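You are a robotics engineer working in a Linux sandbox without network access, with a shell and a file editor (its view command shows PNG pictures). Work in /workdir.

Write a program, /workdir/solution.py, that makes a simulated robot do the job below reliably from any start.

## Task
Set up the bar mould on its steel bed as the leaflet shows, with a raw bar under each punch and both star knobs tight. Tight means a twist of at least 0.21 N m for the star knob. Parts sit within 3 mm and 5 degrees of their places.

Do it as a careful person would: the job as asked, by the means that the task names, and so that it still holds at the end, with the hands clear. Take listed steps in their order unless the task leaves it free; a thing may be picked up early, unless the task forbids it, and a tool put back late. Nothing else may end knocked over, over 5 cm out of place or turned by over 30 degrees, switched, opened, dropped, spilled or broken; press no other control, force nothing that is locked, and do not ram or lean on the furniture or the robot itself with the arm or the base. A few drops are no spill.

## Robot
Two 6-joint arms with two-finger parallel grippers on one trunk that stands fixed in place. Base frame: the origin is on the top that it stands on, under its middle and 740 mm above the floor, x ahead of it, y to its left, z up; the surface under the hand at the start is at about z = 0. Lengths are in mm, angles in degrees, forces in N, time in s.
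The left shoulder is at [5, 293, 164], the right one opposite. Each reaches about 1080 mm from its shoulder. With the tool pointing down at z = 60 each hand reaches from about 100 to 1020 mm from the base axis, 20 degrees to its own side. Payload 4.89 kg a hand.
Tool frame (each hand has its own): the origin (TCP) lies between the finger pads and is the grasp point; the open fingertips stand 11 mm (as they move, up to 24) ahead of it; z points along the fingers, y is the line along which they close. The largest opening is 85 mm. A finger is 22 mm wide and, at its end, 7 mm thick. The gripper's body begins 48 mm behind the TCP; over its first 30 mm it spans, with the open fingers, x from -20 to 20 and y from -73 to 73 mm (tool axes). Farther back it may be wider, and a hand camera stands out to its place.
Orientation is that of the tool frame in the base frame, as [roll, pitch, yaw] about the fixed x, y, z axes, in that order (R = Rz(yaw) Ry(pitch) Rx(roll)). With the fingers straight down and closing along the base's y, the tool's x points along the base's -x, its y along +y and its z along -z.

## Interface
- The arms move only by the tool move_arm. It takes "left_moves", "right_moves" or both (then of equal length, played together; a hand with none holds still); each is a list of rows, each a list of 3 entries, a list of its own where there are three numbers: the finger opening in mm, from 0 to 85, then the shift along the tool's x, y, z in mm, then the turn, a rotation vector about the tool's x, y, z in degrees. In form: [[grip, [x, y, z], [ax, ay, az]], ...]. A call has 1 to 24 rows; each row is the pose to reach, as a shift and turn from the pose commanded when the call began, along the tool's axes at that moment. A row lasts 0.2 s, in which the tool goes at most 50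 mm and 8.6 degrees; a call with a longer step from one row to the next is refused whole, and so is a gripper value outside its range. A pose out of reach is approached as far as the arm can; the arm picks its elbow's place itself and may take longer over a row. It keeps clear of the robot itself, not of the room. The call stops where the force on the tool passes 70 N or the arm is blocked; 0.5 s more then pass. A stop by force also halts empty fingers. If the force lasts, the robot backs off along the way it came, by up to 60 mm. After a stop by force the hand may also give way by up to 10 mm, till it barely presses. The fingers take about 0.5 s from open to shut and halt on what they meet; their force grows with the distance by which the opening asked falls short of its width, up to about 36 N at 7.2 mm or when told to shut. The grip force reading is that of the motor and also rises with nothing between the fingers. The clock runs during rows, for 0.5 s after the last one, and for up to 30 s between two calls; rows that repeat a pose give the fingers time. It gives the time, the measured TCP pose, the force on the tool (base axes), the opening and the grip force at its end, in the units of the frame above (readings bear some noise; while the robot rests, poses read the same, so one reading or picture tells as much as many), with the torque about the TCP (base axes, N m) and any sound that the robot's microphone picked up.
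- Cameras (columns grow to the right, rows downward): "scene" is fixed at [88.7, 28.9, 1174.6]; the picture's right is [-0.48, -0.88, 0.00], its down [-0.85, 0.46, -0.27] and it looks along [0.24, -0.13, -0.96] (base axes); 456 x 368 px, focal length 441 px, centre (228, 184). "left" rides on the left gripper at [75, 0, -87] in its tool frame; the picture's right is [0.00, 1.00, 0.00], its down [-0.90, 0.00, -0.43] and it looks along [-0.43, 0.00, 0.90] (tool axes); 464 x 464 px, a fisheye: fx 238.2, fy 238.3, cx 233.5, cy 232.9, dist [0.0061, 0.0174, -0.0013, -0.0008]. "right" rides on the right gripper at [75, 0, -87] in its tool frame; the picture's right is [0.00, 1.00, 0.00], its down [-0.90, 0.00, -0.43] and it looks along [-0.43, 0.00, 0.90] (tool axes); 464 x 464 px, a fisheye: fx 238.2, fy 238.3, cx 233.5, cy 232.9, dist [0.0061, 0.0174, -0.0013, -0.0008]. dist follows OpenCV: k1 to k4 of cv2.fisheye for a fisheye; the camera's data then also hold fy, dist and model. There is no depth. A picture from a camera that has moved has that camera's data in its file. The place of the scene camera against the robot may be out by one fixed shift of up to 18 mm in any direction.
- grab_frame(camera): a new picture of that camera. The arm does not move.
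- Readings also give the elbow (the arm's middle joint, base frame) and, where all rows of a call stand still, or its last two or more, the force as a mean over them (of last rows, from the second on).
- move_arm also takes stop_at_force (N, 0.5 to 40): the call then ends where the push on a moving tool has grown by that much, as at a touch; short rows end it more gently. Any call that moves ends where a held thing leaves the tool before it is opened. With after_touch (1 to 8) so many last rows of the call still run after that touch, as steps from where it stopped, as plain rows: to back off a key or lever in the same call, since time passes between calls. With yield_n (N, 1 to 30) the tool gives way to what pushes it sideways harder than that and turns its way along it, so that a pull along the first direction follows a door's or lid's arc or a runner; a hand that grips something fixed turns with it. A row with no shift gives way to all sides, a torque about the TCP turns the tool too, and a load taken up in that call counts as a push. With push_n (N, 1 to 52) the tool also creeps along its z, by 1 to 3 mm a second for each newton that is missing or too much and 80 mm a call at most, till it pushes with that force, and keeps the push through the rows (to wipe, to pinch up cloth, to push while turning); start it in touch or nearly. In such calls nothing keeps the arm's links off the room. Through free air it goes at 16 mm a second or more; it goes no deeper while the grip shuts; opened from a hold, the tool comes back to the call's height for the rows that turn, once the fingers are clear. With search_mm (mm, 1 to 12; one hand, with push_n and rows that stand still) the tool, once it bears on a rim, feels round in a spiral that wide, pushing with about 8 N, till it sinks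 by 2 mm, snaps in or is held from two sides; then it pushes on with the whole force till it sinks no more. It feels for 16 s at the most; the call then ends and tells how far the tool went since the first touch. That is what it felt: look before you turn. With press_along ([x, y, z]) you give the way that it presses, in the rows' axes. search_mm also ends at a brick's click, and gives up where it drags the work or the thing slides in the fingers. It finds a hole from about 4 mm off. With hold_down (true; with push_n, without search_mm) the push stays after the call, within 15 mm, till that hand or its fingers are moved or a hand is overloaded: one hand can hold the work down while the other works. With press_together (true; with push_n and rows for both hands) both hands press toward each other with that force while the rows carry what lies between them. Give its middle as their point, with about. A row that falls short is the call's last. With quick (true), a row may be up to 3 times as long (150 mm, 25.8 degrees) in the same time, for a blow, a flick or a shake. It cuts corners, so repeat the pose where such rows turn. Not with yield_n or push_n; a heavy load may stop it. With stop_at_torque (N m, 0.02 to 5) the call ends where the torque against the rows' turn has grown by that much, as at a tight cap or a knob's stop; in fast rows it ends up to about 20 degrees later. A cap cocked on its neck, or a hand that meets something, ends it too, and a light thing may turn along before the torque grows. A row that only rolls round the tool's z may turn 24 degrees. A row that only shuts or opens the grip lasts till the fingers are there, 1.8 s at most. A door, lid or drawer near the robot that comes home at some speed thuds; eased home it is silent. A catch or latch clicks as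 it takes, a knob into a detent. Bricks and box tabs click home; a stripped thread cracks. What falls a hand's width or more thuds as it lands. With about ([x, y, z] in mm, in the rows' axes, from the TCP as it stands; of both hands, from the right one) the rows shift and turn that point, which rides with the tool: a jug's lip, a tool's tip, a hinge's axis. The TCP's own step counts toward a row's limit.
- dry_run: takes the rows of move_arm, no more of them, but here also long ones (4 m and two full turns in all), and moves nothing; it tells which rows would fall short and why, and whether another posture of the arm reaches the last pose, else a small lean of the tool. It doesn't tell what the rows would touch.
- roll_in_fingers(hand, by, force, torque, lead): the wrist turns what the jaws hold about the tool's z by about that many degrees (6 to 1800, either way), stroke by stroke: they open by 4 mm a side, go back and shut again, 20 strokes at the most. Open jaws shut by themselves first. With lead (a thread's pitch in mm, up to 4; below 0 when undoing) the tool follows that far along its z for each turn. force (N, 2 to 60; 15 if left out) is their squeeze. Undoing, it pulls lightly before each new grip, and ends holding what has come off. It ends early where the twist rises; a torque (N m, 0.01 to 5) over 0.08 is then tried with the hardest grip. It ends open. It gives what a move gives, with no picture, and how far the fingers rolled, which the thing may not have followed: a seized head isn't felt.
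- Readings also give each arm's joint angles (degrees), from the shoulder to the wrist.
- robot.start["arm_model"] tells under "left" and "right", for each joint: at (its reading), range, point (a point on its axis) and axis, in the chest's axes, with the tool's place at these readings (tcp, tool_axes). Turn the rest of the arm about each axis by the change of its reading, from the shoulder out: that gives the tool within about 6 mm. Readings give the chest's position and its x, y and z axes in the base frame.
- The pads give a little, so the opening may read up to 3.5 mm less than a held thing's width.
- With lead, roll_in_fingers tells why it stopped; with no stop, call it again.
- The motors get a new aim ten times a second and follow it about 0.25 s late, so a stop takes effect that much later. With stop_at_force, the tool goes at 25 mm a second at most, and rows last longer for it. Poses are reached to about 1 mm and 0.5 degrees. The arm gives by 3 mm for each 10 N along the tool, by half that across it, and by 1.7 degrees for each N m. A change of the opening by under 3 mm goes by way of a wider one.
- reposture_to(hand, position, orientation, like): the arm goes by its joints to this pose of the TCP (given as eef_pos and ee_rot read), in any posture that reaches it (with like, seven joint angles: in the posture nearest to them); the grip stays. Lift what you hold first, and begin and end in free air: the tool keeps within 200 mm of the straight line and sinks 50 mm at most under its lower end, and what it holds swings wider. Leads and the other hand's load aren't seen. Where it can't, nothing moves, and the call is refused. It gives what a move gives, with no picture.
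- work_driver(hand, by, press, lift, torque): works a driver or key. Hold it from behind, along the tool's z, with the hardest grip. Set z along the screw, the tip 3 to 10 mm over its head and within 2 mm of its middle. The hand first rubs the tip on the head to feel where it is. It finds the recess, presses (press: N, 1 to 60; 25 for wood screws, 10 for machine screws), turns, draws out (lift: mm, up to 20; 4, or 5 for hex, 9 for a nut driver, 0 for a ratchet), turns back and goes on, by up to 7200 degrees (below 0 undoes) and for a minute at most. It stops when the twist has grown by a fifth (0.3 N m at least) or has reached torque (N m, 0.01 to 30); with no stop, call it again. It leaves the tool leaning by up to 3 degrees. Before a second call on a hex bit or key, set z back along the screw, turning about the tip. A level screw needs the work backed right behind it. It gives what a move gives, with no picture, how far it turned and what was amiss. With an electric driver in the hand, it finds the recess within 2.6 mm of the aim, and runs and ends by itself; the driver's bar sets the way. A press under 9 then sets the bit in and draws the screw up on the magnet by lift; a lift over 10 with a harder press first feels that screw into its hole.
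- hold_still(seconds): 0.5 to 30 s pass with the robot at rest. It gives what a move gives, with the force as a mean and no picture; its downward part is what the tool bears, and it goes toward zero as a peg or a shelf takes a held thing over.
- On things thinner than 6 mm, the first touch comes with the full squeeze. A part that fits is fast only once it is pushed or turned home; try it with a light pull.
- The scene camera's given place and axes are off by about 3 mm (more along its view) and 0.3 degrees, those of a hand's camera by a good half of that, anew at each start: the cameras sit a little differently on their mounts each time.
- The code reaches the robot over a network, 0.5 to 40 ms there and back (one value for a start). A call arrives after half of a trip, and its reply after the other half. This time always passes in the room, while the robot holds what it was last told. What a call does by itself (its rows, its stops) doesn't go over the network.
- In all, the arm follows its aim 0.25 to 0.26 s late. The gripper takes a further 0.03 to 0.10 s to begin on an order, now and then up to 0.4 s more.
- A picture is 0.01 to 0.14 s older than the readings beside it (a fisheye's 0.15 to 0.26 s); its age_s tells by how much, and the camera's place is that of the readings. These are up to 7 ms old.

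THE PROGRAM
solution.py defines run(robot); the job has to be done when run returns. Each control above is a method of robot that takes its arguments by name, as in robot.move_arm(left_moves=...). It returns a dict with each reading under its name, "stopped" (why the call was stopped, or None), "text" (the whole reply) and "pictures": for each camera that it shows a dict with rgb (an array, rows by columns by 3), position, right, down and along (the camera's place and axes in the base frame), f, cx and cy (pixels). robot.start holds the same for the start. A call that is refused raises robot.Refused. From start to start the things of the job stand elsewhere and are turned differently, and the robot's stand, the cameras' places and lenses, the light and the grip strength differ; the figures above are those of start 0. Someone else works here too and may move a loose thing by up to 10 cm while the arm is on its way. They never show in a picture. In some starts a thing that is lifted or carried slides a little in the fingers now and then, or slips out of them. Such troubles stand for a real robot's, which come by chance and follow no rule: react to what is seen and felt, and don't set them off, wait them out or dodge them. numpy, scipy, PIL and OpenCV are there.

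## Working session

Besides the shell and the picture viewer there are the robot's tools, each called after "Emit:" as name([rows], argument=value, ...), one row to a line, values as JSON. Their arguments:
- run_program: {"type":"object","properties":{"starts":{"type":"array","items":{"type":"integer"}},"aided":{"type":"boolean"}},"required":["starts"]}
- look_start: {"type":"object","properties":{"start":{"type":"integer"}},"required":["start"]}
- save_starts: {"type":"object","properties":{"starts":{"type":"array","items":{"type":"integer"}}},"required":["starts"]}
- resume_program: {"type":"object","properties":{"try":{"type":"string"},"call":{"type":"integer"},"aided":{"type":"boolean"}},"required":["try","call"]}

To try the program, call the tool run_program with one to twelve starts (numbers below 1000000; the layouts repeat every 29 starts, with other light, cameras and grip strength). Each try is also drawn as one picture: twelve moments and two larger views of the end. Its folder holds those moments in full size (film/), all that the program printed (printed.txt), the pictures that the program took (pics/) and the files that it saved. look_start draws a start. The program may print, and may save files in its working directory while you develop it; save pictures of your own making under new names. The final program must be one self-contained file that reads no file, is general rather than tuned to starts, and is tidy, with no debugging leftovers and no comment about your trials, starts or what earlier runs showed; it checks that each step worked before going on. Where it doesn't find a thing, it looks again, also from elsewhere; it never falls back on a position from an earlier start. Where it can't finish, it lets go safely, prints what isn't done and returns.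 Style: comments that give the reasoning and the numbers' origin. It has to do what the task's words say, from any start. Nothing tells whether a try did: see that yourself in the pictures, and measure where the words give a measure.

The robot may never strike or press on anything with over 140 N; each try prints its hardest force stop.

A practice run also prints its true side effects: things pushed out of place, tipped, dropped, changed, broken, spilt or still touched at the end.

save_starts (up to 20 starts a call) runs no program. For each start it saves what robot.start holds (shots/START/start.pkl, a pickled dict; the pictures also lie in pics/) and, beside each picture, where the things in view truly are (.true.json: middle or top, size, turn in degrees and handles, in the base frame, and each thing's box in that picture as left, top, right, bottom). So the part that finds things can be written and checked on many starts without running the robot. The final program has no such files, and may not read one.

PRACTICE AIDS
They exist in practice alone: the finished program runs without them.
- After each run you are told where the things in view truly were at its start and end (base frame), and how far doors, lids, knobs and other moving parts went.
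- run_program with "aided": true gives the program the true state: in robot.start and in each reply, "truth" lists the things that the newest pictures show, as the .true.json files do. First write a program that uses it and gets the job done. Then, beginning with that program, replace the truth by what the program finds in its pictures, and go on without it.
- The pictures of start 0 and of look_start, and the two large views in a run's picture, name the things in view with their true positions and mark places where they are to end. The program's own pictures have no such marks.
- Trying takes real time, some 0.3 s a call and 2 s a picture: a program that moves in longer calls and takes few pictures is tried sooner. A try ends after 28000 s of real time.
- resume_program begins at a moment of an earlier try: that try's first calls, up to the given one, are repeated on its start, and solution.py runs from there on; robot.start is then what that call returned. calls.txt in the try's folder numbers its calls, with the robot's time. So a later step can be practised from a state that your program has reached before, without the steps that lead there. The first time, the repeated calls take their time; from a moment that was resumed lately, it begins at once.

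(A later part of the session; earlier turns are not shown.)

```bash
cd /workdir && sed -n 1,330p src/b_vision.py
```

```text
# ------------------------------------------------------------------- seeing

class Camera:
    """A hand's fisheye camera: its lens, and its mount in the tool frame."""

    def __init__(self, picture, tool):
        self.focal = np.array([picture["f"], picture["fy"]])
        self.centre = np.array([picture["cx"], picture["cy"]])
        self.bend = np.r_[picture["dist"][::-1], 1.0]
        axes = np.column_stack([picture[key] for key in ("right", "down", "along")])
        given = Frame(np.array(picture["position"]), Rotation.from_matrix(axes).as_matrix())
        self.given_mount = self.mount = tool.inverse() @ given
        self.shape = picture["rgb"].shape[:2]
        flat = (np.dstack(np.indices(self.shape)[::-1]) - self.centre) / self.focal
        radius = np.linalg.norm(flat, axis=2, keepdims=True) + 1e-9
        angle = radius
        for _ in range(8):
            angle = radius / np.polyval(self.bend, angle ** 2)
        self.rays = np.dstack([flat / radius * np.sin(angle), np.cos(angle)]).astype(np.float32)
        self.lit = np.pad(angle[3:-3, 3:-3, 0] < 1.0, 3)    # the picture is black beyond 60 degrees

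    def project(self, points):
        """Pixels of points given in the tool frame."""
        seen = self.mount.inner(points)
        radius = np.linalg.norm(seen[..., :2], axis=-1, keepdims=True) + 1e-9
        angle = np.arctan2(radius, seen[..., 2:])
        return self.centre + self.focal * seen[..., :2] * angle * np.polyval(self.bend, angle ** 2) / radius

    def past_fingers(self, opening, load):
        """The pixels that the gripper itself and its load leave free."""
        gap, tip = opening / 2, fingertip(opening)
        pad = lattice((-11.5, 11.5), (gap - 0.3, gap + 14), (tip - 42, tip - 20, tip + 1))
        links = np.vstack([lattice((-20, 20), (gap + 1, gap + 16), [tip - 37]),
                           lattice((-15, 15), [gap + 37], [tip - 44]),
                           lattice((-20, 20), (6, 78), (-70, -100))])
        body = lattice((-20, 20, 60), (-40, 0, 40), (-100,)), lattice((-20, 20), (-40, 0, 40), (-47,))
        solids = [pad, pad * [1, -1, 1], links, links * [1, -1, 1], np.vstack(body)]
        if load:
            solids.append(load.frame.outer(top_face(load.kind) * [1.03, 1.2, 1]))
        free = self.lit.astype(np.uint8)
        for solid in solids:
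            cv2.fillConvexPoly(free, cv2.convexHull(self.project(solid).round().astype(np.int32)), 0)
        return free > 0


def ramp(value, zero, one):
    return np.clip((value - zero) / (one - zero), 0, 1)


def sample(image, pixels, mode=cv2.INTER_LINEAR):
    """The image at an array of pixels (rows by columns by 2); 0 outside it."""
    return cv2.remap(image, np.ascontiguousarray(pixels, np.float32), None, mode)


# Weights on (R, G, B), in table colours, that make a part stand out from what
# is around it. They sum to 0 where they can, so that shadows leave no edge.
# Of two sets the lesser counts: steel is bluer than the table, paler than a block.
CONTRAST = {"blue": [(-1, 0, 1)], "brass": [(1, 0, -1)], "wood": [(1, 0, -1)], "paste": [(1, -0.5, -0.5)],
            "red": [(1, -1, 0)], "steel": [(-1.5, 0, 2), (2.4, 0, -1)], "dark": [(-0.5, -0.3, 0)]}


class View:
    """One picture of a hand camera, with where the tool stood."""

    def __init__(self, rgb, camera, tool, opening, spheres, room, load=None):
        self.camera, self.tool, self.opening, self.load = camera, tool, opening, load
        self.spheres, self.room = spheres, room
        self.rgb = rgb.astype(np.float32) + 4    # keeps ratios calm in black

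    @property
    def eye(self):
        return self.tool @ self.camera.mount

    def project(self, points):
        return self.camera.project(self.tool.inner(points))

    def at(self, image, points):
        """An image's values where these points of the room show in it."""
        return sample(image, self.project(points)[None])[0]

    @cached_property
    def clear(self):
        """1 at the pixels where the robot is not in the way, else 0."""
        free = self.camera.past_fingers(self.opening, self.load)
        for centre, radius in zip(self.eye.inner(self.spheres[:, :3]), self.spheres[:, 3]):
            tangent = np.sqrt(max(centre @ centre - radius ** 2, 1.0))
            free &= self.camera.rays @ centre.astype(np.float32) < tangent
        return free.astype(np.float32)

    def without(self, things):
        """The same view with these things masked out."""
        view = copy(self)
        view.clear = self.clear.copy()
        for thing in things:
            kind = thing.kind
            top = top_face(replace(kind, length=kind.length + 4, width=kind.width + 3))
            pixels = self.project(thing.frame.outer(np.vstack([top, top - kind.height * UP])))
            cv2.fillConvexPoly(view.clear, cv2.convexHull(pixels.round().astype(np.int32)), 0)
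        return view

    def behind_leaflet(self, points):
        if self.room.sheet is None:
            return np.zeros(points.shape[:-1], bool)
        eye, far = self.room.sheet.inner(self.eye.origin), self.room.sheet.inner(points)
        across, up, _ = np.moveaxis(eye + (far - eye) * eye[2] / (eye[2] - far[..., 2:] + 1e-6), -1, 0)
        return (eye[2] * far[..., 2] < 0) & (abs(across) < SHEET_WIDTH / 2 + 6) & (up < SHEET_LENGTH + 10)

    @cached_property
    def balanced(self):
        """The picture in units of the table's colour: that takes out light and cast."""
        rays = self.camera.rays[::3, ::3] @ self.eye.axes.T
        floor = self.eye.origin - rays * self.eye.origin[2] / np.minimum(rays[..., 2:], -0.01)
        free = self.clear[::3, ::3] > 0
        table = free & self.room.on_table(floor) & ~self.behind_leaflet(floor)
        pixels = self.rgb[::3, ::3][table if table.sum() > 100 else free]
        return self.rgb / np.median(pixels[pixels[:, 2] >= np.percentile(pixels[:, 2], 70)], axis=0)

    @cached_property
    def tones(self):
        logs = np.log(self.balanced)
        light, red, blue = logs[..., 1], logs[..., 0] - logs[..., 1], logs[..., 2] - logs[..., 1]
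        return light, red, blue, np.degrees(np.arctan2(red, -blue)), np.hypot(red, blue)

    def likeness(self, colour):
        """How well each pixel fits a colour, from 0 to 1.

        The bounds lie between the materials' measured log ratios (R/G, B/G): wood
        (.16, -.2), paste (.37, -.3), brass (.2, -.5), steel and paper (-.05, .13)."""
        light, red, blue, hue, strength = self.tones
        grey = ramp(blue - red, 0.04, 0.11) * ramp(strength, 0.4, 0.3)
        return {
            "blue": lambda: ramp(blue - red, 0.45, 0.7),
            "red": lambda: ramp(red, 0.25, 0.4) * ramp(hue, 68, 80),
            "brass": lambda: ramp(strength, 0.15, 0.3) * ramp(hue, 35, 29) * ramp(hue, -10, 0),
            "wood": lambda: ramp(strength, 0.09, 0.16) * ramp(hue, 26, 32) * ramp(hue, 60, 50)
            * ramp(strength - 0.25 * light, 0.58, 0.48),
            "paste": lambda: ramp(strength, 0.24, 0.36) * ramp(hue, 39, 45) * ramp(hue, 72, 62),
            "walnut": lambda: ramp(hue, 55, 65) * ramp(hue, 170, 150) * ramp(light, -0.3, -0.5)
            * ramp(strength, 0.45, 0.35),
            "dark": lambda: ramp(light - 2 * (blue - red), -0.35, -0.6) * ramp(strength, 0.4, 0.3)
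            * ramp(red, 0.08, 0.02) * np.maximum(grey, ramp(light, -0.8, -1.1)),
            "black": lambda: ramp(light, -0.4, -2.4),    # tells a knob from the bed
            "steel": lambda: grey * ramp(light, -1.0, -0.7) * ramp(red, 0.04, 0.0),
            "table": lambda: ramp(strength, 0.065, 0.03) * ramp(light, -0.9, -0.7),
        }[colour]().astype(np.float32)

    def contrast(self, colour):
        contrast = (self.balanced @ np.array(CONTRAST[colour], np.float32).T).min(axis=2)
        return contrast if colour == "dark" else np.maximum(contrast, -0.05)    # opposite colours make no edges


def floor_grid(area, height, cell, spare=0):
    """Points on a level plane; the area is (x from, x to, y from, y to)."""
    x, y = np.mgrid[area[0]:area[1] + spare:cell, area[2]:area[3] + spare:cell]
    return np.dstack([x, y, np.full(x.shape, float(height))])


def lay_flat(views, colour, area, height, cell):
    """The views' mean likeness to a colour, laid onto a level plane."""
    coarse = floor_grid(area, height, 4 * cell, 4 * cell)    # the geometry is smooth
    refine = np.dstack(np.indices(floor_grid(area, height, cell).shape[:2])[::-1]) / 4
    votes = weights = np.float32(0)
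    for view in views:
        way = view.eye.origin - coarse
        distance = np.linalg.norm(way, axis=2)
        worth = (way[..., 2] / distance) ** 4 * 300 / distance * ~view.behind_leaflet(coarse)    # steep and near
        if height:    # the floor and the walls beyond the table are grey like steel
            worth *= view.room.within_edges(coarse - way * height / way[..., 2:])
        pixels = sample(view.project(coarse).astype(np.float32), refine)
        weight = sample(view.clear, pixels) * sample(worth.astype(np.float32), refine)
        votes, weights = votes + weight * sample(view.likeness(colour), pixels), weights + weight
    return votes / (weights + 0.004)


def find_corner(views):
    """Where the table meets the room's walls, ahead (x) and on the left (y)."""
    xs, ys, cell = (300, 900), (270, 780), 3
    bare = lay_flat(views, "table", xs + ys, 0, cell)
    inside = (680 - xs[0]) // cell, (500 - ys[0]) // cell    # the table is at least this large
    corner, profiles = [], (bare[:, :inside[1]].mean(axis=1), bare[:inside[0]].mean(axis=0))
    for profile, first, start in zip(profiles, inside, (xs, ys)):
        fall = (profile[:-2] - profile[2:])[first:]
        corner.append(start[0] + cell * (first + fall.argmax() + 1))
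    return np.array(corner)


def find_leaflet(views):
    """The sheet's frame: origin mid of its lower edge, y up its slope.

    On the table's plane it is a patch of grey paper with none in front of it. Its
    sides lean back with it, so the views agree on those only in its own plane."""
    area, cell, half = (400, 860, -500, 500), 4, SHEET_WIDTH / 2
    paper = lay_flat(views, "steel", area, 0, cell) - 0.5 * lay_flat(views, "table", area, 0, cell)
    parts = ((1.0, lattice(spread(0, 40, cell), spread(-half, half, cell), [0])),
             (-0.7, lattice((-12, -8, -4), spread(-half, half, cell), [0])),
             (-0.3, lattice((0, 4, 8, 12), (-half - 12, -half - 8, half + 8, half + 12), [0])))
    yaws, middle, scores = np.arange(-9, 9.1, 1.5), 64, []
    for yaw in yaws:
        mask = np.zeros((2 * middle + 1,) * 2, np.float32)
        for weight, points in parts:
            rows, columns, _ = np.rint(points @ turn_z(yaw).T / cell).astype(int).T + middle
            np.add.at(mask, (rows, columns), weight / len(points))
        scores.append(cv2.filter2D(paper, -1, mask, borderType=cv2.BORDER_CONSTANT))
    turn, *place = np.unravel_index(np.argmax(scores), np.shape(scores))
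    sheet = level(*floor_grid(area, 0, cell)[tuple(place)], yaws[turn] - 90).nudged([0, -2, 0, SHEET_LEAN, 0, 0])
    charts = [view.clear * (view.likeness("steel") - view.likeness("table")) for view in views]

    def strips(shift, out):
        points = sheet.outer(lattice(shift + np.r_[-out, out], spread(0, SHEET_LENGTH / 3, cell), [0]))
        return sum(view.at(chart, points).mean() for view, chart in zip(views, charts))

    rim = np.array([2, 5, 8])    # the print leaves a white margin
    shift = max(range(-30, 31, 2), key=lambda shift: strips(shift, half - rim) - strips(shift, half + rim))
    return sheet @ level(shift, 0, 0) if np.max(scores) > 0.3 else None


def footprint(kind):
    """Sample points of a kind's top face, and of a band round it."""
    if kind is KNOB:
        ring = np.array([turn_z(angle)[:, 0] for angle in range(0, 360, 15)])
        return np.vstack([7 * ring, 13 * ring]), 21 * ring
    x, y = kind.length / 2, kind.width / 2
    face = lattice(spread(1.5 - x, x - 1.5, x / 12), np.linspace(1.5 - y, y - 1.5, 2 if y < 5 else 4), [0])
    if kind is BED:    # the mould covers its middle
        face = lattice(spread(3 - x, x - 3, x / 12), (3 - y, 20 - y, y - 20, y - 3), [0])
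    beside = lattice(spread(-x, x, x / 12), (-y - 4, y + 4), [0])
    return face, np.vstack([beside, lattice((-x - 4, x + 4), np.linspace(1.5 - y, y - 1.5, 3 + int(y / 6)), [0])])


def search(views, kind, height, area, least=0.45, cell=2.0, colour=None):
    """Things of a kind with their tops at that height, the likeliest first.

    On the plane of the tops all views agree on a top face; their mean is matched
    with the kind's footprint at each place and turn."""
    chart = lay_flat(views, colour or kind.colour, area, height, cell)
    if kind is RACK:    # its plates cut it into stripes
        chart = cv2.morphologyEx(chart, cv2.MORPH_CLOSE, np.ones((11, 11)))
    points = floor_grid(area, height, cell)
    covered = int(0.8 * kind.width / cell) if kind is BED else 3    # the mould stands on its middle
    tried = (cv2.dilate(chart, np.ones((covered, covered))) > least) & views[0].room.on_table(points)
    rim = int(np.hypot(kind.length, kind.width) / 2 / cell) + 6
    chart, centres, points = np.pad(chart, rim), np.flatnonzero(np.pad(tried, rim)), points[tried]
    yaws = [0] if kind is KNOB else np.arange(0, 180, 2)
    face, band = footprint(kind)

    def mean(samples, yaw):
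        rows, columns, _ = np.rint(samples @ turn_z(yaw).T / cell).astype(int).T
        return chart.take(centres + (rows * chart.shape[1] + columns)[:, None]).mean(axis=0)

    scores = np.array([mean(face, yaw) - mean(band, yaw) for yaw in yaws])
    best, found = scores.max(axis=0), []
    while best.max(initial=0) > least and len(found) < kind.count + 4:
        at = best.argmax()
        found.append(Thing(kind, level(*points[at], yaws[scores[:, at].argmax()]), float(best[at])))
        near = abs(found[-1].frame.inner(points))
        best[(near[:, 0] < 0.75 * kind.length) & (near[:, 1] < kind.width + 8)] = 0
    return found


def edge_depth(kind, beyond):
    """How far below the top a side's silhouette lies, for an eye that far beyond the side.

    Where a side's face shows, that is its lower edge; but steel mirrors the
    table, so that only its top stands out."""
    return kind.height if beyond > 0 and kind.colour != "steel" else 0.0


def outline(kind, eye):
    """Points on a kind's silhouette seen from eye (in its own frame), with
    their outward directions and the number of the side that each is on."""
    points, normals, sides = [], [], []
    if kind is KNOB:
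        for lobe, angle in product(range(5), np.arange(-40, 41, 10)):
            normal = turn_z(72 * lobe + angle)[:, 0]
            point = LOBE_AT * turn_z(72 * lobe)[:, 0] + LOBE_RADIUS * normal - 2 * UP
            if (eye - point) @ normal < 0.05 * eye[2]:
                points.append(point), normals.append(normal), sides.append(0)
        return np.array(points), np.array(normals), np.array(sides)
    halves = (kind.length / 2, kind.width / 2)
    for side in range(4):
        normal, along, _ = turn_z(90 * side).T
        out, half = halves[side % 2], halves[1 - side % 2]
        depth = edge_depth(kind, eye @ normal - out)
        for place in spread(-half + min(2.5, half / 2), half - min(2.5, half / 2), min(3, half / 4)):
            slotted = kind is BLOCK and side == 1 and min(abs(place - np.r_[DIVIDER_SLOTS, WALL_SLOTS])) < 7
            if not slotted:
                points.append(out * normal + place * along - depth * UP)
                normals.append(normal), sides.append(side)
    return np.array(points), np.array(normals), np.array(sides)


@dataclass
class Edges:
    """Where a thing's outline points were found in a view."""
    view: View
    points: np.ndarray    # in the thing's frame
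    sides: np.ndarray
    pixels: np.ndarray
    normals: np.ndarray    # in the picture
    sharp: np.ndarray      # whether there was an edge at all

    @property
    def trust(self):
        """Lower edges count less: they blend into their shadow."""
        return np.where(self.points[:, 2] < -3, 0.3, 1.0)

    def misses(self, frame):
        return ((self.view.project(frame.outer(self.points)) - self.pixels) * self.normals).sum(axis=1)


def find_edges(view, kind, frame, reach):
    """Look up to reach pixels across the expected outline for the part's edge."""
    points, normals, sides = outline(kind, frame.inner(view.eye.origin))
    pixels = view.project(frame.outer(points))
    along = view.project(frame.outer(points + 0.5 * np.cross(UP, normals))) - pixels
    along /= np.linalg.norm(along, axis=1, keepdims=True)
    outward = along[:, ::-1] * [-1, 1]
    steps = np.arange(-reach - 1, reach + 1.1, 0.25)
    lines = pixels[:, None] + steps[:, None] * outward[:, None]
    contrast = view.contrast(kind.colour)
    profile = np.mean([sample(contrast, lines + k * along[:, None], cv2.INTER_CUBIC) for k in (-1, 0, 1)], axis=0)
    if kind in PARTS:    # an end's face may lie in the shade, so the foot of the fall counts there
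        low, high = profile.min(axis=1, keepdims=True), profile.max(axis=1, keepdims=True)
        faces = (sides % 2 == 0) & (points[:, 2] == -kind.height)
        profile[faces] = np.minimum(profile, low + 0.4 * (high - low))[faces]
    free = sample(view.clear, lines) > 0.99
    fall = (profile[:, :-8] - profile[:, 8:]) * (free[:, :-8] & free[:, 8:])    # over two pixels
    steps = steps[4:-4]
    peak = np.clip((fall * (1 - 0.5 * (steps / reach) ** 2)).argmax(axis=1), 2, len(steps) - 3)
    around = peak[:, None] + np.arange(-2, 3)
```

```bash
cd /workdir && sed -n 330,600p src/b_vision.py
```

```text
    around = peak[:, None] + np.arange(-2, 3)
    top = np.take_along_axis(fall, around, axis=1)
    curve = np.minimum(top[:, 0] - 2 * top[:, 2] + top[:, 4], -1e-6)
    offset = steps[peak] + 0.5 * np.clip((top[:, 0] - top[:, 4]) / (2 * curve), -1, 1)
    middle = free.shape[1] // 2
    keep = free[:, middle - 6:middle + 7].all(axis=1)
    if kind is BED:    # the end blocks stand on its edges and hide them
        keep &= sample(view.likeness("blue"), lines).max(axis=1) < 0.5
    return Edges(view, points[keep], sides[keep], (pixels + offset[:, None] * outward)[keep],
                 outward[keep], top[keep, 2] > 0.03)


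def end_places(view, kind, frame):
    """How far a long part's two ends show from where they should, along its x
    (nan for an end that is out of sight or shows its face).

    An end is the first sharp change of hue on the way out along the middle line.
    Gloss makes brightness count less, and a chamfer doubles the edge within 2.4 mm."""
    step = 0.2
    steps, places = np.arange(-8, 14, step), []    # the clamp's holes begin 12 mm from its ends
    tones = np.dstack(view.tones[:3]) * np.float32([0.5 if kind.colour == "steel" else 0.2, 1, 1])
    for end in (1, -1):
        face = edge_depth(kind, end * frame.inner(view.eye.origin)[0] - kind.length / 2 - 3)
        lines = frame.outer(lattice(end * (kind.length / 2 + steps), np.arange(-1, 2) * min(kind.width / 6, 2), [0]))
        pixel = len(steps) / dist(*view.project(lines[[1, -2]]))
        lit = view.at(view.camera.lit.astype(np.float32), lines[1::3]) > 0.99
        profile = view.at(tones, lines).reshape(-1, 3, 3).mean(axis=1)
        change = lit * pixel * np.linalg.norm(gaussian_filter1d(profile, 0.7 * pixel, axis=0, order=1), axis=1)
        peaks, _ = find_peaks(change, height=max(0.03, 0.3 * change.max()), distance=round(2.4 / step))
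        hidden = view.load and view.tool.inner(lines[0])[0] < -80    # behind the gripper's links
        places.append(np.nan if face or hidden or not lit[steps < 4].all() else end * steps[np.r_[peaks, -1][0]])
    return np.array(places)


def lobe_turn(view, frame):
    """The knob's frame, turned so that its x points at a lobe."""
    angles = np.radians(np.arange(0, 360, 5))
    ring = np.column_stack([np.cos(angles), np.sin(angles), 0 * angles])
    dark = view.at(view.contrast("dark"), frame.outer(15.7 * ring - 3 * UP))
    return frame @ level(0, 0, 0, np.degrees(np.angle(dark @ np.exp(5j * angles))) / 5)


def slot_side(view, frame):
    """The block's frame, turned so that its y points to the slotted side."""
    gaps = np.vstack([lattice(np.r_[DIVIDER_SLOTS, WALL_SLOTS], (6, 8, 10), [0]),
                      lattice((-PIN_Y - 1, 1 - PIN_Y, PIN_Y - 1, PIN_Y + 1), (-HOLE_BACK - 1, 1 - HOLE_BACK), [0])])
    both = [frame, frame @ level(0, 0, 0, 180)]
    return min(both, key=lambda side: view.at(view.contrast("blue"), side.outer(gaps)).mean())


def coverage(view, kind, frame):
    """How much of a part's top, where it is in view, has the part's colour."""
    line = lattice(spread(4 - kind.length / 2, kind.length / 2 - 4, 4), [0], [0])
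    points = frame.outer(footprint(kind)[0] if kind is KNOB else line)
    clear = view.at(view.clear, points)
    return clear @ view.at(view.likeness(kind.colour), points) / (clear.sum() + 1)


ON_TABLE = (8, 8, 0.01, 0.01, 0.01, 8)    # how unsure a frame is: shifts, turns


def fit(views, kind, frame, doubt=ON_TABLE, reaches=(8, 4, 2)):
    """Refine a thing's frame from its edges. Gives the frame and, for each of
    its four sides, the share of points that fit (nan for a side out of view)."""
    change = np.zeros(6)
    for reach in reaches:
        edges = [find_edges(view, kind, frame.nudged(change), reach) for view in views]

        def misses(change):
            moved = frame.nudged(change)
            return np.concatenate([(e.trust * e.misses(moved))[e.sharp] for e in edges] + [0.5 * change / doubt])

        change = least_squares(misses, change, loss="soft_l1", f_scale=0.3, x_scale=doubt).x
    frame = frame.nudged(change)
    good = np.concatenate([e.sharp & (abs(e.misses(frame)) < 1.3) for e in edges])
    sides = np.concatenate([e.sides for e in edges])
    return frame, np.array([good[sides == k].mean() if (sides == k).sum() > 1 else np.nan for k in range(4)])


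def agreement(views, kind, frame):
    """How closely the views' edges lie on a thing's outline, from 0 to 1."""
    edges = [find_edges(view, kind, frame, 3) for view in views]
    hits = np.concatenate([e.sharp * np.exp(-2 * e.misses(frame) ** 2) for e in edges])
    return hits.sum() / (len(hits) + 5)


def shapes(kind):
    """A part upright and on its side. A raw bar is too round to tell by eye; the fingers will tell."""
    return [kind] if kind in (RAW, KNOB) else [kind, FALLEN[kind]]


def by_score(things):
    return sorted(things, key=lambda thing: -thing.score)


def find_parts(views, kind, room):
    """The parts of a kind that rest on the table or in the rack, the likeliest first."""
    planes = [(shape, shape.height) for shape in shapes(kind)] + [(kind, kind.height + RACK_FLOOR)] * (kind in PLATES)
    hints = [hint for shape, top in planes for hint in search(views, shape, top, room.area, least=0.4)]
    found = []
    for hint in by_score(hints):
        if all(dist(hint.frame.origin[:2], thing.frame.origin[:2]) > 25 for thing in found):
            near = nearest(views, hint.frame)
            things = [Thing(shape, fit(near, shape, room.rests(shape, hint.frame)[-1], reaches=(5, 2))[0])
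                      for shape in shapes(kind)]
            for thing in things:
                thing.score = (hint.score + agreement(near, thing.kind, thing.frame)) / 2
                thing.score -= 0.05 * (thing.kind is not kind)    # parts mostly stand upright
            found.append(by_score(things)[0])
    return by_score(found)


def fill_scores(views, charts, kind, poses):
    """For many poses of a long part at once: the share of it that has its colour
    in the views' charts, less the same share of a band round its silhouette."""
    face, band = footprint(kind)
    body = np.vstack([face, face[::2] * [1, 0, 0] - kind.height / 2 * UP])
    outward = np.sign(band) * (abs(band) > (kind.length / 2, kind.width / 2, 1))
    axes = Rotation.from_euler("xyz", poses[:, 3:], degrees=True).as_matrix()
    votes = weights = 0
    for view, chart in zip(views, charts):
        eye = (view.eye.origin - poses[:, None, :3]) @ axes
        depth = kind.height * (((eye - band) * outward).sum(axis=2, keepdims=True) > 0)
        points = np.hstack([np.broadcast_to(body, (len(poses), *body.shape)), band - depth * UP])
        pixels = view.project(points @ axes.transpose(0, 2, 1) + poses[:, None, :3])
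        weight = sample(view.clear, pixels)
        votes, weights = votes + weight * sample(chart, pixels), weights + weight
    share = votes / (weights + 0.3)
    return share[:, :len(body)].mean(axis=1) - 0.7 * share[:, len(body):].mean(axis=1)


def rim_scores(views, charts, kind, poses):
    """For many poses of a knob at once: how much of the charts' fall round it
    lies within a pixel of its silhouette."""
    outward = np.array([turn_z(angle)[:2, 0] for angle in range(0, 360, 15)])
    axes = Rotation.from_euler("xyz", poses[:, 3:], degrees=True).as_matrix()
    votes = weights = 0
    for view, chart in zip(views, charts):
        pixels = view.project(knob_rims(kind) @ axes.transpose(0, 2, 1) + poses[:, None, :3])
        rim = np.take_along_axis(pixels, (pixels @ outward.T).argmax(axis=1)[..., None], axis=1)
        near, wide = (sample(chart, rim - reach * outward) - sample(chart, rim + reach * outward) for reach in (1, 3))
        weight = sample(view.clear, rim - 3 * outward) * sample(view.clear, rim + 3 * outward)
        votes = votes + (weight * near / (np.maximum(abs(near), abs(wide)) + 0.05)).sum(axis=1)
        weights = weights + weight.sum(axis=1)
    return votes / (weights + len(outward) / 2)


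def home_in(views, kind, frame, doubt=(12, 12, 14, 0, 12, 6)):
    """A part at whatever height and slope near a frame: poses are scattered round
    the best ones so far, ever more narrowly.

    A roll about its length is left out. Views from above hardly show it, the pads
    square it up anyway, and a rolled grip would lever a plate that stands in a slot."""
    colour, scoring = ("black", rim_scores) if kind in KNOBS else (kind.colour, fill_scores)
    charts, chance = [view.likeness(colour) for view in views], np.random.default_rng(0)
    best = np.array([[*frame.origin, 0, 0, frame.yaw]] * 25)
    for step in range(14):
        poses = np.vstack([best, np.tile(best, (12, 1)) + 0.8 ** step * chance.normal(size=(300, 6)) * doubt])
        on_table = kind.height + kind.length / 2 * abs(np.sin(np.radians(poses[:, 4])))    # it can't lie lower
        poses[:, 2] = np.maximum(poses[:, 2], on_table - 2)
        scores = scoring(views, charts, kind, poses)
        best = poses[np.argsort(-scores)[:len(best)]]
    return Thing(kind, pose_frame(best[0]), scores.max())


def nearest(views, frame, count=5):
    return sorted(views, key=lambda view: dist(view.eye.origin, frame.origin))[:count]


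def find_stray(views, kind, room):
    """Roughly where a dropped part lies, at any height up to the mould's top."""
    hints = [hint for shape in shapes(kind) for floor in range(0, 61, 12)
             for hint in search(views, shape, floor + shape.height, room.area, least=0.15)[:2]]
    found = [home_in(nearest(views, hint.frame), hint.kind, hint.frame) for hint in by_score(hints)[:4]]
    log("  stray", [(h.frame.origin.round().tolist(), round(h.frame.yaw), h.kind.width, round(float(h.score), 2)) for h in by_score(hints)[:4] + found])
    return by_score(found)[0] if found else None


def locate(views, kind, frame):
    """How a dropped part lies, from views on all its sides."""
    things = [home_in(views, shape, frame) for shape in shapes(kind)]
    for thing in things:
        log("  locate", thing.kind.width, thing.frame.origin, Rotation.from_matrix(thing.frame.axes).as_euler("xyz", degrees=True), thing.score)
        thing.frame, _ = fit(views, thing.kind, thing.frame, (2, 2, 2, 0.001, 2, 2), (4, 3, 2))
        thing.score = (thing.score + agreement(views, thing.kind, thing.frame)) / 2
        log("     fit", thing.kind.width, thing.frame.origin, Rotation.from_matrix(thing.frame.axes).as_euler("xyz", degrees=True), thing.score)
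    return by_score(things)[0]


def locate_knob(views, frame, room):
    """How a dropped knob rests, from views on all its sides. Upright or on its head
    it has the same outline, but at another height over what it stands on."""
    knob = home_in(views, KNOB, frame, (5, 5, 8, 0, 0, 90))
    if room.stud_under(knob):
        return knob
    x, y, _ = knob.frame.origin
    ground = room.obstacles()
    floor = ground[np.hypot(*(ground[:, :2] - [x, y]).T) < 5, 2].max(initial=0)
    ways = [home_in(views, kind, level(x, y, floor + kind.height), (3, 3, 0, 0, 0, 90)) for kind in KNOBS]
    log("  knob", knob.frame.origin, floor, [(list(KNOBS).index(k.kind), *k.frame.origin.round(1).tolist(), round(k.frame.yaw), round(float(k.score), 2)) for k in by_score(ways)])
    return replace(by_score(ways)[0], astray=floor > 0)


def knob_hints_on_mould(views, room):
    """Where something black of a knob's size shows on the bed or on a fitted part."""
    x, y, _ = room.bed.origin
    area, hints = (x - 150, x + 150, y - 150, y + 150), []
    for hint in by_score(hint for floor in spread(BED.height, STUD_TOP, 12)
                         for hint in search(views, KNOB, floor + KNOB.height, area, 0.1, colour="black")):
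        if room.over_bed(hint) and all(dist(hint.frame.origin[:2], old.frame.origin[:2]) > 15 for old in hints):
            hints.append(hint)
    return hints[:4]


def measure(view, kind, frame, doubt=ON_TABLE):
    """A thing as one close view shows it near a frame; its score is 0 if it isn't there."""
    frame, good = fit([view], kind, lobe_turn(view, frame) if kind is KNOB else frame, doubt, (12, 4, 2))
    if kind is KNOB:
        frame, good = fit([view], kind, lobe_turn(view, frame), doubt)
    else:    # its ends are short and may be ragged, so they get more leeway
        ends = ramp(abs(end_places(view, kind, frame)), 6, 2)
        good[::2] = np.where(np.isnan(good[::2] + ends), good[::2], ends)
    there = np.nanmax([*good[::2], 0]) > 0.5 and coverage(view, kind, frame) > 0.4
    log("  sight", kind.name, frame.origin, frame.yaw, good, coverage(view, kind, frame), agreement([view], kind, frame))
    return Thing(kind, slot_side(view, frame) if kind is BLOCK else frame, np.nanmean(good) if there else 0)


def calibrate(views, bed):
    """Find the bed's frame and the cameras' true mounts together.

    A mount's error turns with the hand and the bed does not, so views from
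    all sides tell them apart. The priors are the mounts' stated errors."""
    cameras = list({id(view.camera): view.camera for view in views}.values())
    doubt = np.r_[ON_TABLE, np.tile([2, 2, 2, 0.2, 0.2, 0.2], len(cameras))]

    def apply(change):
        for camera, part in zip(cameras, change[6:].reshape(-1, 6)):
            camera.mount = camera.given_mount.nudged(part)
        return bed.nudged(change[:6])

    change = np.zeros(len(doubt))
    for reach in (8, 4, 2):
        edges = [find_edges(view, BED, apply(change), reach) for view in views]

        def misses(change):
            moved = apply(change)
            return np.concatenate([e.misses(moved)[e.sharp & (e.trust == 1)] for e in edges] + [0.5 * change / doubt])

        change = least_squares(misses, change, loss="soft_l1", f_scale=0.3, x_scale=doubt).x
    return apply(change)
```

```bash
cd /workdir && cat src/c_motion.py
```

```text
# ------------------------------------------------------------ the workplace

MARGIN = 15.0     # kept free round an arm and its load on their way
LOOSE_TOP = 40.0  # no loose part stands higher


def gripper_boxes(opening):
    """The hand as boxes in the tool frame: (x from, to, |y| from, to, z from, to)."""
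    gap, tip = opening / 2, fingertip(opening)
    return np.array([
        (-11, 11, -99, gap + 7, tip - 6, tip),               # fingertips
        (-11, 11, -99, gap + 13, tip - 40, tip - 6),         # fingers
        (-14, 14, -99, gap + 36, tip - 58, tip - 40),        # knuckles
        (-20, 20, -99, gap + 16, tip - 58, tip - 38),        # inner links
        (-20, 20, -99, min(gap + 55, 75), -100, tip - 58),   # outer links
        (-42, 42, -99, 42, -200, -70),                       # body
        (40, 100, -99, 20, -130, -72)])                      # camera


def part_box(kind):
    return np.array([(-kind.length / 2, kind.length / 2, -99, kind.width / 2, -kind.height, 0)])


def box_gap(points, boxes):
    """The least distance (up to 30) of any point from any box; below 0 inside one."""
    points = np.column_stack([points[:, 0], abs(points[:, 1]), points[:, 2]])
    low, high = boxes[:, ::2], boxes[:, 1::2]
    points = points[((points > low.min(axis=0) - 30) & (points < high.max(axis=0) + 30)).all(axis=1)]
    beyond = np.maximum(low - points[:, None], points[:, None] - high)
    return (np.linalg.norm(np.maximum(beyond, 0), axis=2) + np.minimum(beyond.max(axis=2), 0)).min(initial=30)


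@dataclass(eq=False)
class Seat:
    """A part's place in the mould: its frame, seen from the bed's."""
    kind: Kind
    frame: Frame
    travel: float        # how far it sinks after it meets pins, slots or studs
    drop: float = 0.0    # the last of that way, where the fingers can't follow
    filled: bool = False
    guided: bool = False    # the fingers brought the part all the way down
    checked: bool = False


def mould_seats():
    """The seats in the leaflet's order. Plates go in from the middle outward,
    so that the fingers have a neighbour on one side only."""
    plate, bar = WALL.height, RAW.height
    punch = bar + PUNCH.height
    clamp = punch + CLAMP.height
    pin, stud = PIN_TOP - BED.height, STUD_TOP - BED.height
    return ([Seat(BLOCK, level(s * (PIN_X - HOLE_BACK), 0, BLOCK.height, s * 90), pin) for s in (1, -1)]
            + [Seat(DIVIDER, level(0, y, plate), plate) for y in DIVIDER_SLOTS]
            + [Seat(WALL, level(0, y, plate), plate) for y in WALL_SLOTS]
            + [Seat(RAW, level(0, y, bar), plate, plate - bar + RAW.bite + 1) for y in CHANNELS]
            + [Seat(PUNCH, level(0, y, punch), plate - bar, PUNCH.bite + 1.5) for y in CHANNELS]
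            + [Seat(CLAMP, level(0, 0, clamp, 90), stud - punch)]
            + [Seat(KNOB, level(0, s * STUD_Y, clamp + KNOB.height), stud - clamp) for s in (1, -1)])


STUD_POINTS = np.vstack([
    lattice((-4, 4), (-STUD_Y - 4, 4 - STUD_Y, STUD_Y - 4, STUD_Y + 4), spread(0, STUD_TOP - BED.height, 5)),
    lattice((-PIN_X, PIN_X), (-PIN_Y - 3, 3 - PIN_Y, PIN_Y - 3, PIN_Y + 3), [PIN_TOP - BED.height])])
MAST_POINTS = np.vstack([lattice(spread(0, 66, 11), (-25, -8, 8, 25), (90, 113)),    # its bracket and its foot
                         *(lattice([50], [0], spread(0, 90, 15)) @ turn_z(angle) for angle in range(0, 360, 15))])
ROOF_POINTS = lattice(spread(-100, 100, 40), spread(-80, 80, 40), [80])    # level with the fitted knobs' tops
SHEET_POINTS = lattice(spread(-SHEET_WIDTH / 2 - 6, SHEET_WIDTH / 2 + 6, 12), spread(0, SHEET_LENGTH + 6, 12), [4])


class Room:
    """What is known of the table and the things on it."""

    def __init__(self):
        self.sheet = self.bed = None
        self.corner = np.array([490, 500])    # until it is seen: what surely is bare of walls and leaflet
        self.things = []     # the rack and the parts that are not fitted yet
        self.seats = mould_seats()

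    @property
    def area(self):
        """The table's top: x from, to, y from, to."""
        far, left = self.corner
        return -60, far, (left - TABLE_WIDTH if self.sheet else -left), left

    def within_edges(self, points):
        x, y = points[..., 0], points[..., 1]
        near, far, right, left = self.area
        return (x > near) & (x < far - 15) & (y > right + 15) & (y < left - 15)

    def on_table(self, points):
        """Whether points lie over the table, and not under or behind the leaflet."""
        if self.sheet is None:
            return self.within_edges(points)
        across, up, _ = np.moveaxis(self.sheet.inner(points * [1, 1, 0]), -1, 0)
        return self.within_edges(points) & ((up < -4) | (abs(across) > SHEET_WIDTH / 2 + 8))

    def over_bed(self, thing):
        return (abs(self.bed.inner(thing.frame.origin)[:2]) < (BED.length / 2, BED.width / 2)).all()

    def empty_seats(self, kind):
        return [seat for seat in self.seats if seat.kind.name == kind.name and not seat.filled]

    def stud_under(self, knob):
        """The empty seat on whose stud a knob sits, if any."""
        place = self.bed.inner(knob.frame.origin)
        return next((seat for seat in self.empty_seats(KNOB) if dist(place[:2], seat.frame.origin[:2]) < 3), None)

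    def loose(self, kind):
        return [thing for thing in self.things if thing.kind.name == kind.name]

    def fitted(self, *kinds):
        return [Thing(seat.kind, self.bed @ seat.frame) for seat in self.seats if seat.filled and seat.kind in kinds]

    def rests(self, kind, frame):
        """A part's frame at each height that it can rest at there, the table's first."""
        floors = [0.0]
        for base in [Thing(BED, self.bed), *(thing for thing in self.things if thing.kind is RACK)]:
            if (abs(base.frame.inner(frame.origin)[:2]) < (base.kind.length / 2 + 2, base.kind.width / 2 + 2)).all():
                floors.append(RACK_FLOOR if base.kind is RACK and kind in PLATES else base.kind.height)
        return [level(*frame.origin[:2], floor + kind.height, frame.yaw) for floor in floors]

    def obstacles(self, but=None):
        """Points on everything that a hand coming from above could meet."""
        things = [thing for thing in self.things if thing is not but] + [Thing(BED, self.bed)] + self.fitted(*PARTS)
        return np.vstack([*(thing.face for thing in things),
                          self.bed.outer(STUD_POINTS), self.sheet.outer(SHEET_POINTS), MAST_POINTS])

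    def arm_gap(self, posture):
        """How far an arm stays from the walls behind and left of the table, the mould,
        the leaflet, the mast and its own foot. The robot guards the last two itself,
        so their allowances only foretell what dry_run will accept."""
        if posture.leeway < 0:
            return posture.leeway
        spheres = np.vstack([posture.middle, posture.lower])
        walls = (self.corner - spheres[:, :2] - spheres[:, 3:]).min()
        links = spheres[spheres[:, 3] > 35]    # the gripper has its own, finer model
        leaflet = (cdist(links[:, :3], self.sheet.outer(SHEET_POINTS[::2])) - links[:, 3:]).min()
        mould = cdist([posture.cuff, posture.bend], self.bed.outer(ROOF_POINTS)).min() - 60    # of a leaning hand
        return min(posture.leeway, walls, mould, leaflet + 5, sphere_gap(links, MAST) + 25,
                   sphere_gap(posture.lower, posture.upper) - 15)


# ------------------------------------------------------------------- moving

class Setback(Exception):
    """A step did not work; it may be tried again after a fresh look."""


class NoGrip(Setback):
    """No hand can get at the part that is wanted."""


FINGERS_DOWN = Frame(np.zeros(3), np.diag([1.0, -1.0, -1.0]))


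def downward(x, y, z, heading, pitch=0.0, roll=0.0):
    """A pose (place, roll, pitch, yaw) with the fingers down. The heading is
    that of the tool's x, the side on which its camera stands."""
    return np.array([x, y, z, 180.0 + roll, pitch, heading])


def at_least(pose, z):
    return np.r_[pose[:2], max(z, pose[2]), pose[3:]]


def shifted(pose, shift):
    return np.r_[pose[:3] + shift, pose[3:]]


def leg_length(start, end):
    """A way's length; a degree counts as the 2 mm that it swings a held bar's end."""
    return max(dist(start[:3], end[:3]), 2 * np.abs(end[3:] - start[3:]).max())


class Hand:
    """One arm. Rows count from the commanded pose, which is kept in aim."""

    def __init__(self, name, robot, readings, room):
        self.name, self.side, self.other = name, SIDE[name], None
        self.robot, self.readings, self.room = robot, readings, room
        self.aim = downward(0, 0, 0, 180)
        self.aim, self.aim_samples, self.grip = self.pose, 1, OPEN
        self.load = None    # the Thing in the fingers, its frame seen from the tool
        self.camera = Camera(robot.grab_frame(camera=name)["pictures"][name], self.tool)
        # It waits high on its own side; or over the middle, which swings its
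        # shoulder back, so that the other hand can work at this arm's foot.
        self.parks = [downward(430, 300 * self.side, 520, 180), downward(150, 10 * self.side, 650, 180)]

    def reading(self, key):
        return np.array(self.readings[f"{self.name}_{key}"], float)

    @property
    def pose(self):
        angles = self.aim[3:] + wrap(self.reading("ee_rot") - self.aim[3:])
        return np.r_[self.reading("eef_pos"), angles]

    @property
    def tool(self):
        return pose_frame(self.pose)

    @property
    def width(self):
        return min(float(self.reading("width")), OPEN)

    @property
    def posture(self):
        return Posture(self.side, self.tool)

    def posture_at(self, pose):
        return Posture(self.side, pose_frame(pose))

    @property
    def holds(self):
        """Whether the opening is that of the load; the pads give up to 3.5 mm."""
        width = self.load.kind.width
        return max(width - 3.5, width / 2) < self.width < width + 2.5

    def pose_of(self, tool):
        """A tool frame as a pose, with the heading that the wrist can reach."""
        roll, pitch, _ = Rotation.from_matrix(tool.axes).as_euler("xyz", degrees=True)
        posture = Posture(self.side, tool)
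        return np.r_[tool.origin, roll % 360, pitch, posture.neutral + posture.twist]

    def look(self):
        rgb = self.robot.grab_frame(camera=self.name)["pictures"][self.name]["rgb"]
        robot = np.vstack([MAST, self.posture.upper, self.other.posture.spheres])
        return View(rgb, self.camera, self.tool, self.width, robot, self.room, self.load)

    # ---- rows

    def rows(self, poses):
        start, rows, turn = pose_frame(self.aim).inverse(), [], np.zeros(3)
        for pose in poses:
            step = start @ pose_frame(pose)
            short = Rotation.from_matrix(step.axes).as_rotvec(degrees=True)
            long = short * (1 - 360 / max(np.linalg.norm(short), 1e-6))    # past half a turn
            turn = min(short, long, key=lambda way: np.linalg.norm(way - turn))
            rows.append([float(self.grip), step.origin.tolist(), turn.tolist()])
        return {self.name + "_moves": rows}

    def can_follow(self, poses):
        halves = [half for pair in zip([self.aim, *poses], poses) for half in (np.mean(pair, axis=0), pair[1])]
        return "would fall short" not in self.robot.dry_run(**self.rows(halves))["text"]

    def note(self, reply, aim=None):
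        """Take in a reply. Without an aim the call chose its own end."""
        self.readings.update(reply)
        if aim is not None:
            self.aim = np.array(aim, float)
        if aim is None or reply["stopped"] or np.abs(self.pose - self.aim).max() > 12:
            self.aim, self.aim_samples = self.pose, 0
        return reply

    def play(self, poses, **options):
        """One call of move_arm; gives the reason if it was stopped."""
        reply = self.robot.move_arm(**self.rows(poses), **options)
        self.note(reply, None if "push_n" in options else poses[-1])
        if self.load and not self.holds:
            raise Setback(f"the {self.load.kind.name} slipped out of the fingers")
        return reply["stopped"]

    def go(self, *waypoints, pace=30.0):
        """Through free air, easing in and out; pace is the mean step of a row."""
        for goal in waypoints:
            legs, missed = 2, False
            while legs > 1:
                way = goal - self.aim
                count = int(max(np.linalg.norm(way[:3]) / pace, np.abs(way[3:]).sum() / 5.5)) + 1
                legs = -(-count // 22)
                shares = np.linspace(0, 1, -(-count // legs) + 1)[1:]
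                poses = [self.aim + way / legs * s * s * (3 - 2 * s) for s in shares]
                stop = self.play(poses + poses[-1:])
                miss = self.pose - poses[-1]
                if stop and not self.load and "left the tool" in stop:
                    legs = 2    # late news of a loss that is known: go on
                elif stop or np.abs(miss).max() > 4:
                    self.aim, self.aim_samples = self.pose, 1
                    if stop or missed or np.linalg.norm(self.reading("force")) > 10:
                        raise Setback(f"the {self.name} arm was held up ({stop or 'short of its goal'})")
                    legs, missed = 2, True    # the arm had given way to a push, which shifted its aim
                else:    # the arm ends about 0.4 mm off at random: the mean of many ends is its aim
                    self.aim_samples += 1
                    self.aim = self.aim + miss / min(self.aim_samples, 10)

    def line_up(self, goal):
        """Go to a pose and take out a sideways miss; the arm ignores less than 0.5 mm."""
        self.go(goal, pace=8)
        for _ in range(3):
            miss = self.pose - goal
            if np.hypot(*miss[:2]) < 0.6 and abs(miss[5]) < 0.3:
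                break
            self.go(self.aim - 0.8 * miss * [1, 1, 0, 0, 0, 1])

    def feel(self, shift, force, step=3.0):
        """Creep by a shift; tells whether a touch of that force stopped it."""
        count = int(min(np.linalg.norm(shift) / step + 1, 24))
        return bool(self.play(np.linspace(self.aim, shifted(self.aim, shift), count + 1)[1:], stop_at_force=force))

    def screw(self, angle, torque, step, press=0.0):
        """One stroke clockwise about the tool's z, following the thread, at step
        degrees a row; gives how far it got before the twist rose to that torque."""
        start, turns = self.aim, spread(0, angle, step)[1:].tolist()
        rows = [[self.grip, [0, 0, press + PITCH * max(turn, 0) / 360], [0, 0, turn]] for turn in turns]
        self.aim = start - [0, 0, 0, 0, 0, angle / 2]    # the reading's heading is taken within half a turn of this
        self.note(self.robot.move_arm(**{self.name + "_moves": rows}, stop_at_torque=torque))
        if not self.readings["stopped"]:
            self.aim = start - [0, 0, rows[-1][1][2], 0, 0, angle]
        log("  screw", angle, start[5] - self.aim[5], self.pose - start, self.reading("force"), self.reading("moment"), self.width)
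        return start[5] - self.aim[5]

    def rise(self, height):
        self.go(shifted(self.aim, height * UP), pace=15)

        if opening != self.grip:
            self.grip = opening
            self.play([self.aim] * 3)

    def let_go(self):
        """Open just enough, for there are neighbours close by."""
        opening, self.load = self.load.kind.width + 6, None
        self.set_grip(opening)

    # ---- finding a way

    def gap(self, pose, obstacles, other):
        """The room left round the arm, its hand and its load in a pose."""
        tool = pose_frame(pose)
        posture = Posture(self.side, tool)
        gap = min(self.room.arm_gap(posture), sphere_gap(posture.spheres, other.spheres),
                  box_gap(tool.inner(obstacles), gripper_boxes(self.width)))
        if self.load:
            held, box = tool @ self.load.frame, part_box(self.load.kind)
            spine = as_spheres((*held.outer(lattice(box[0, :2], [0], [box[0, 4] / 2])), 15))
            gap = min(gap, box_gap(held.inner(obstacles), box),
                      sphere_gap(spine, np.vstack([posture.upper, other.spheres])) + 10)
        return gap

    def route(self, goal, then=(), margin=MARGIN):
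        """The shortest of some simple ways to a pose that keeps clear of everything."""
        start, obstacles, other = self.aim, self.room.obstacles(), self.other.posture
        at_start, at_goal = (self.gap(pose, obstacles, other) for pose in (start, goal))
        if at_goal < 1:
            return None
        needed, top = min(margin, at_start - 2, 0.8 * at_goal), max(start[2], goal[2])
        ways = [[goal]] + [[at_least(start, z), at_least(goal, z), goal] for z in (top, top + 25, top + 60)]
        for x, y, z in product((220, 330, 440), range(-400, 401, 100), (115, 160, 340)):
            for headings in ([(start[5] + goal[5]) / 2], [start[5], goal[5]]):
                stops = [downward(x, y, z, heading) for heading in headings]
                ways += [[*stops, goal], [at_least(start, z), *stops, at_least(goal, z), goal]]
        ways = [[b for a, b in zip([start, *way], way) if leg_length(a, b) > 0.1] or [goal] for way in ways]
        refusals = 0
        for way in sorted(ways, key=lambda way: sum(map(leg_length, [start, *way], way)) + 100 * len(way)):
            poses = np.vstack([np.linspace(a, b, int(leg_length(a, b) / 12) + 2) for a, b in zip([start, *way], way)])
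            scattered = (pose for first in (4, 0, 2, 6, 1, 3, 5, 7) for pose in poses[first::8])    # fails sooner
            if all(self.gap(pose, obstacles, other) > needed for pose in scattered):
                if self.can_follow([*way, *then]):
                    return way
                refusals += 1
                if refusals == 3 or (then and self.can_follow(way)):
                    break
        return None

    def travel(self, goal):
        if leg_length(self.aim, goal) > 3:
            way = self.route(goal) or self.route(goal, margin=MARGIN / 3)
            if way is None:
                log("   no way", self.aim, goal, [self.gap(p, self.room.obstacles(), self.other.posture) for p in (self.aim, goal)])
                raise Setback(f"there is no free way for the {self.name} arm")
            self.go(*way)

    def park_clear_of(self, *poses):
        """Where the other arm can wait while this one is in those poses, if anywhere."""
        for park in self.other.parks:
            parked = self.other.posture_at(park).spheres
            if all(sphere_gap(self.posture_at(pose).spheres, parked) > MARGIN for pose in poses):
                return park
        return None

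    def make_room(self, *poses):
        """Park the other arm clear of this one in those poses; tells whether it could."""
        other, park = self.other, self.park_clear_of(*poses)
        if park is not None and leg_length(other.aim, park) > 10:
            if other.route(park) is None:
                self.travel(self.parks[0])
            other.travel(park)
        return park is not None
```

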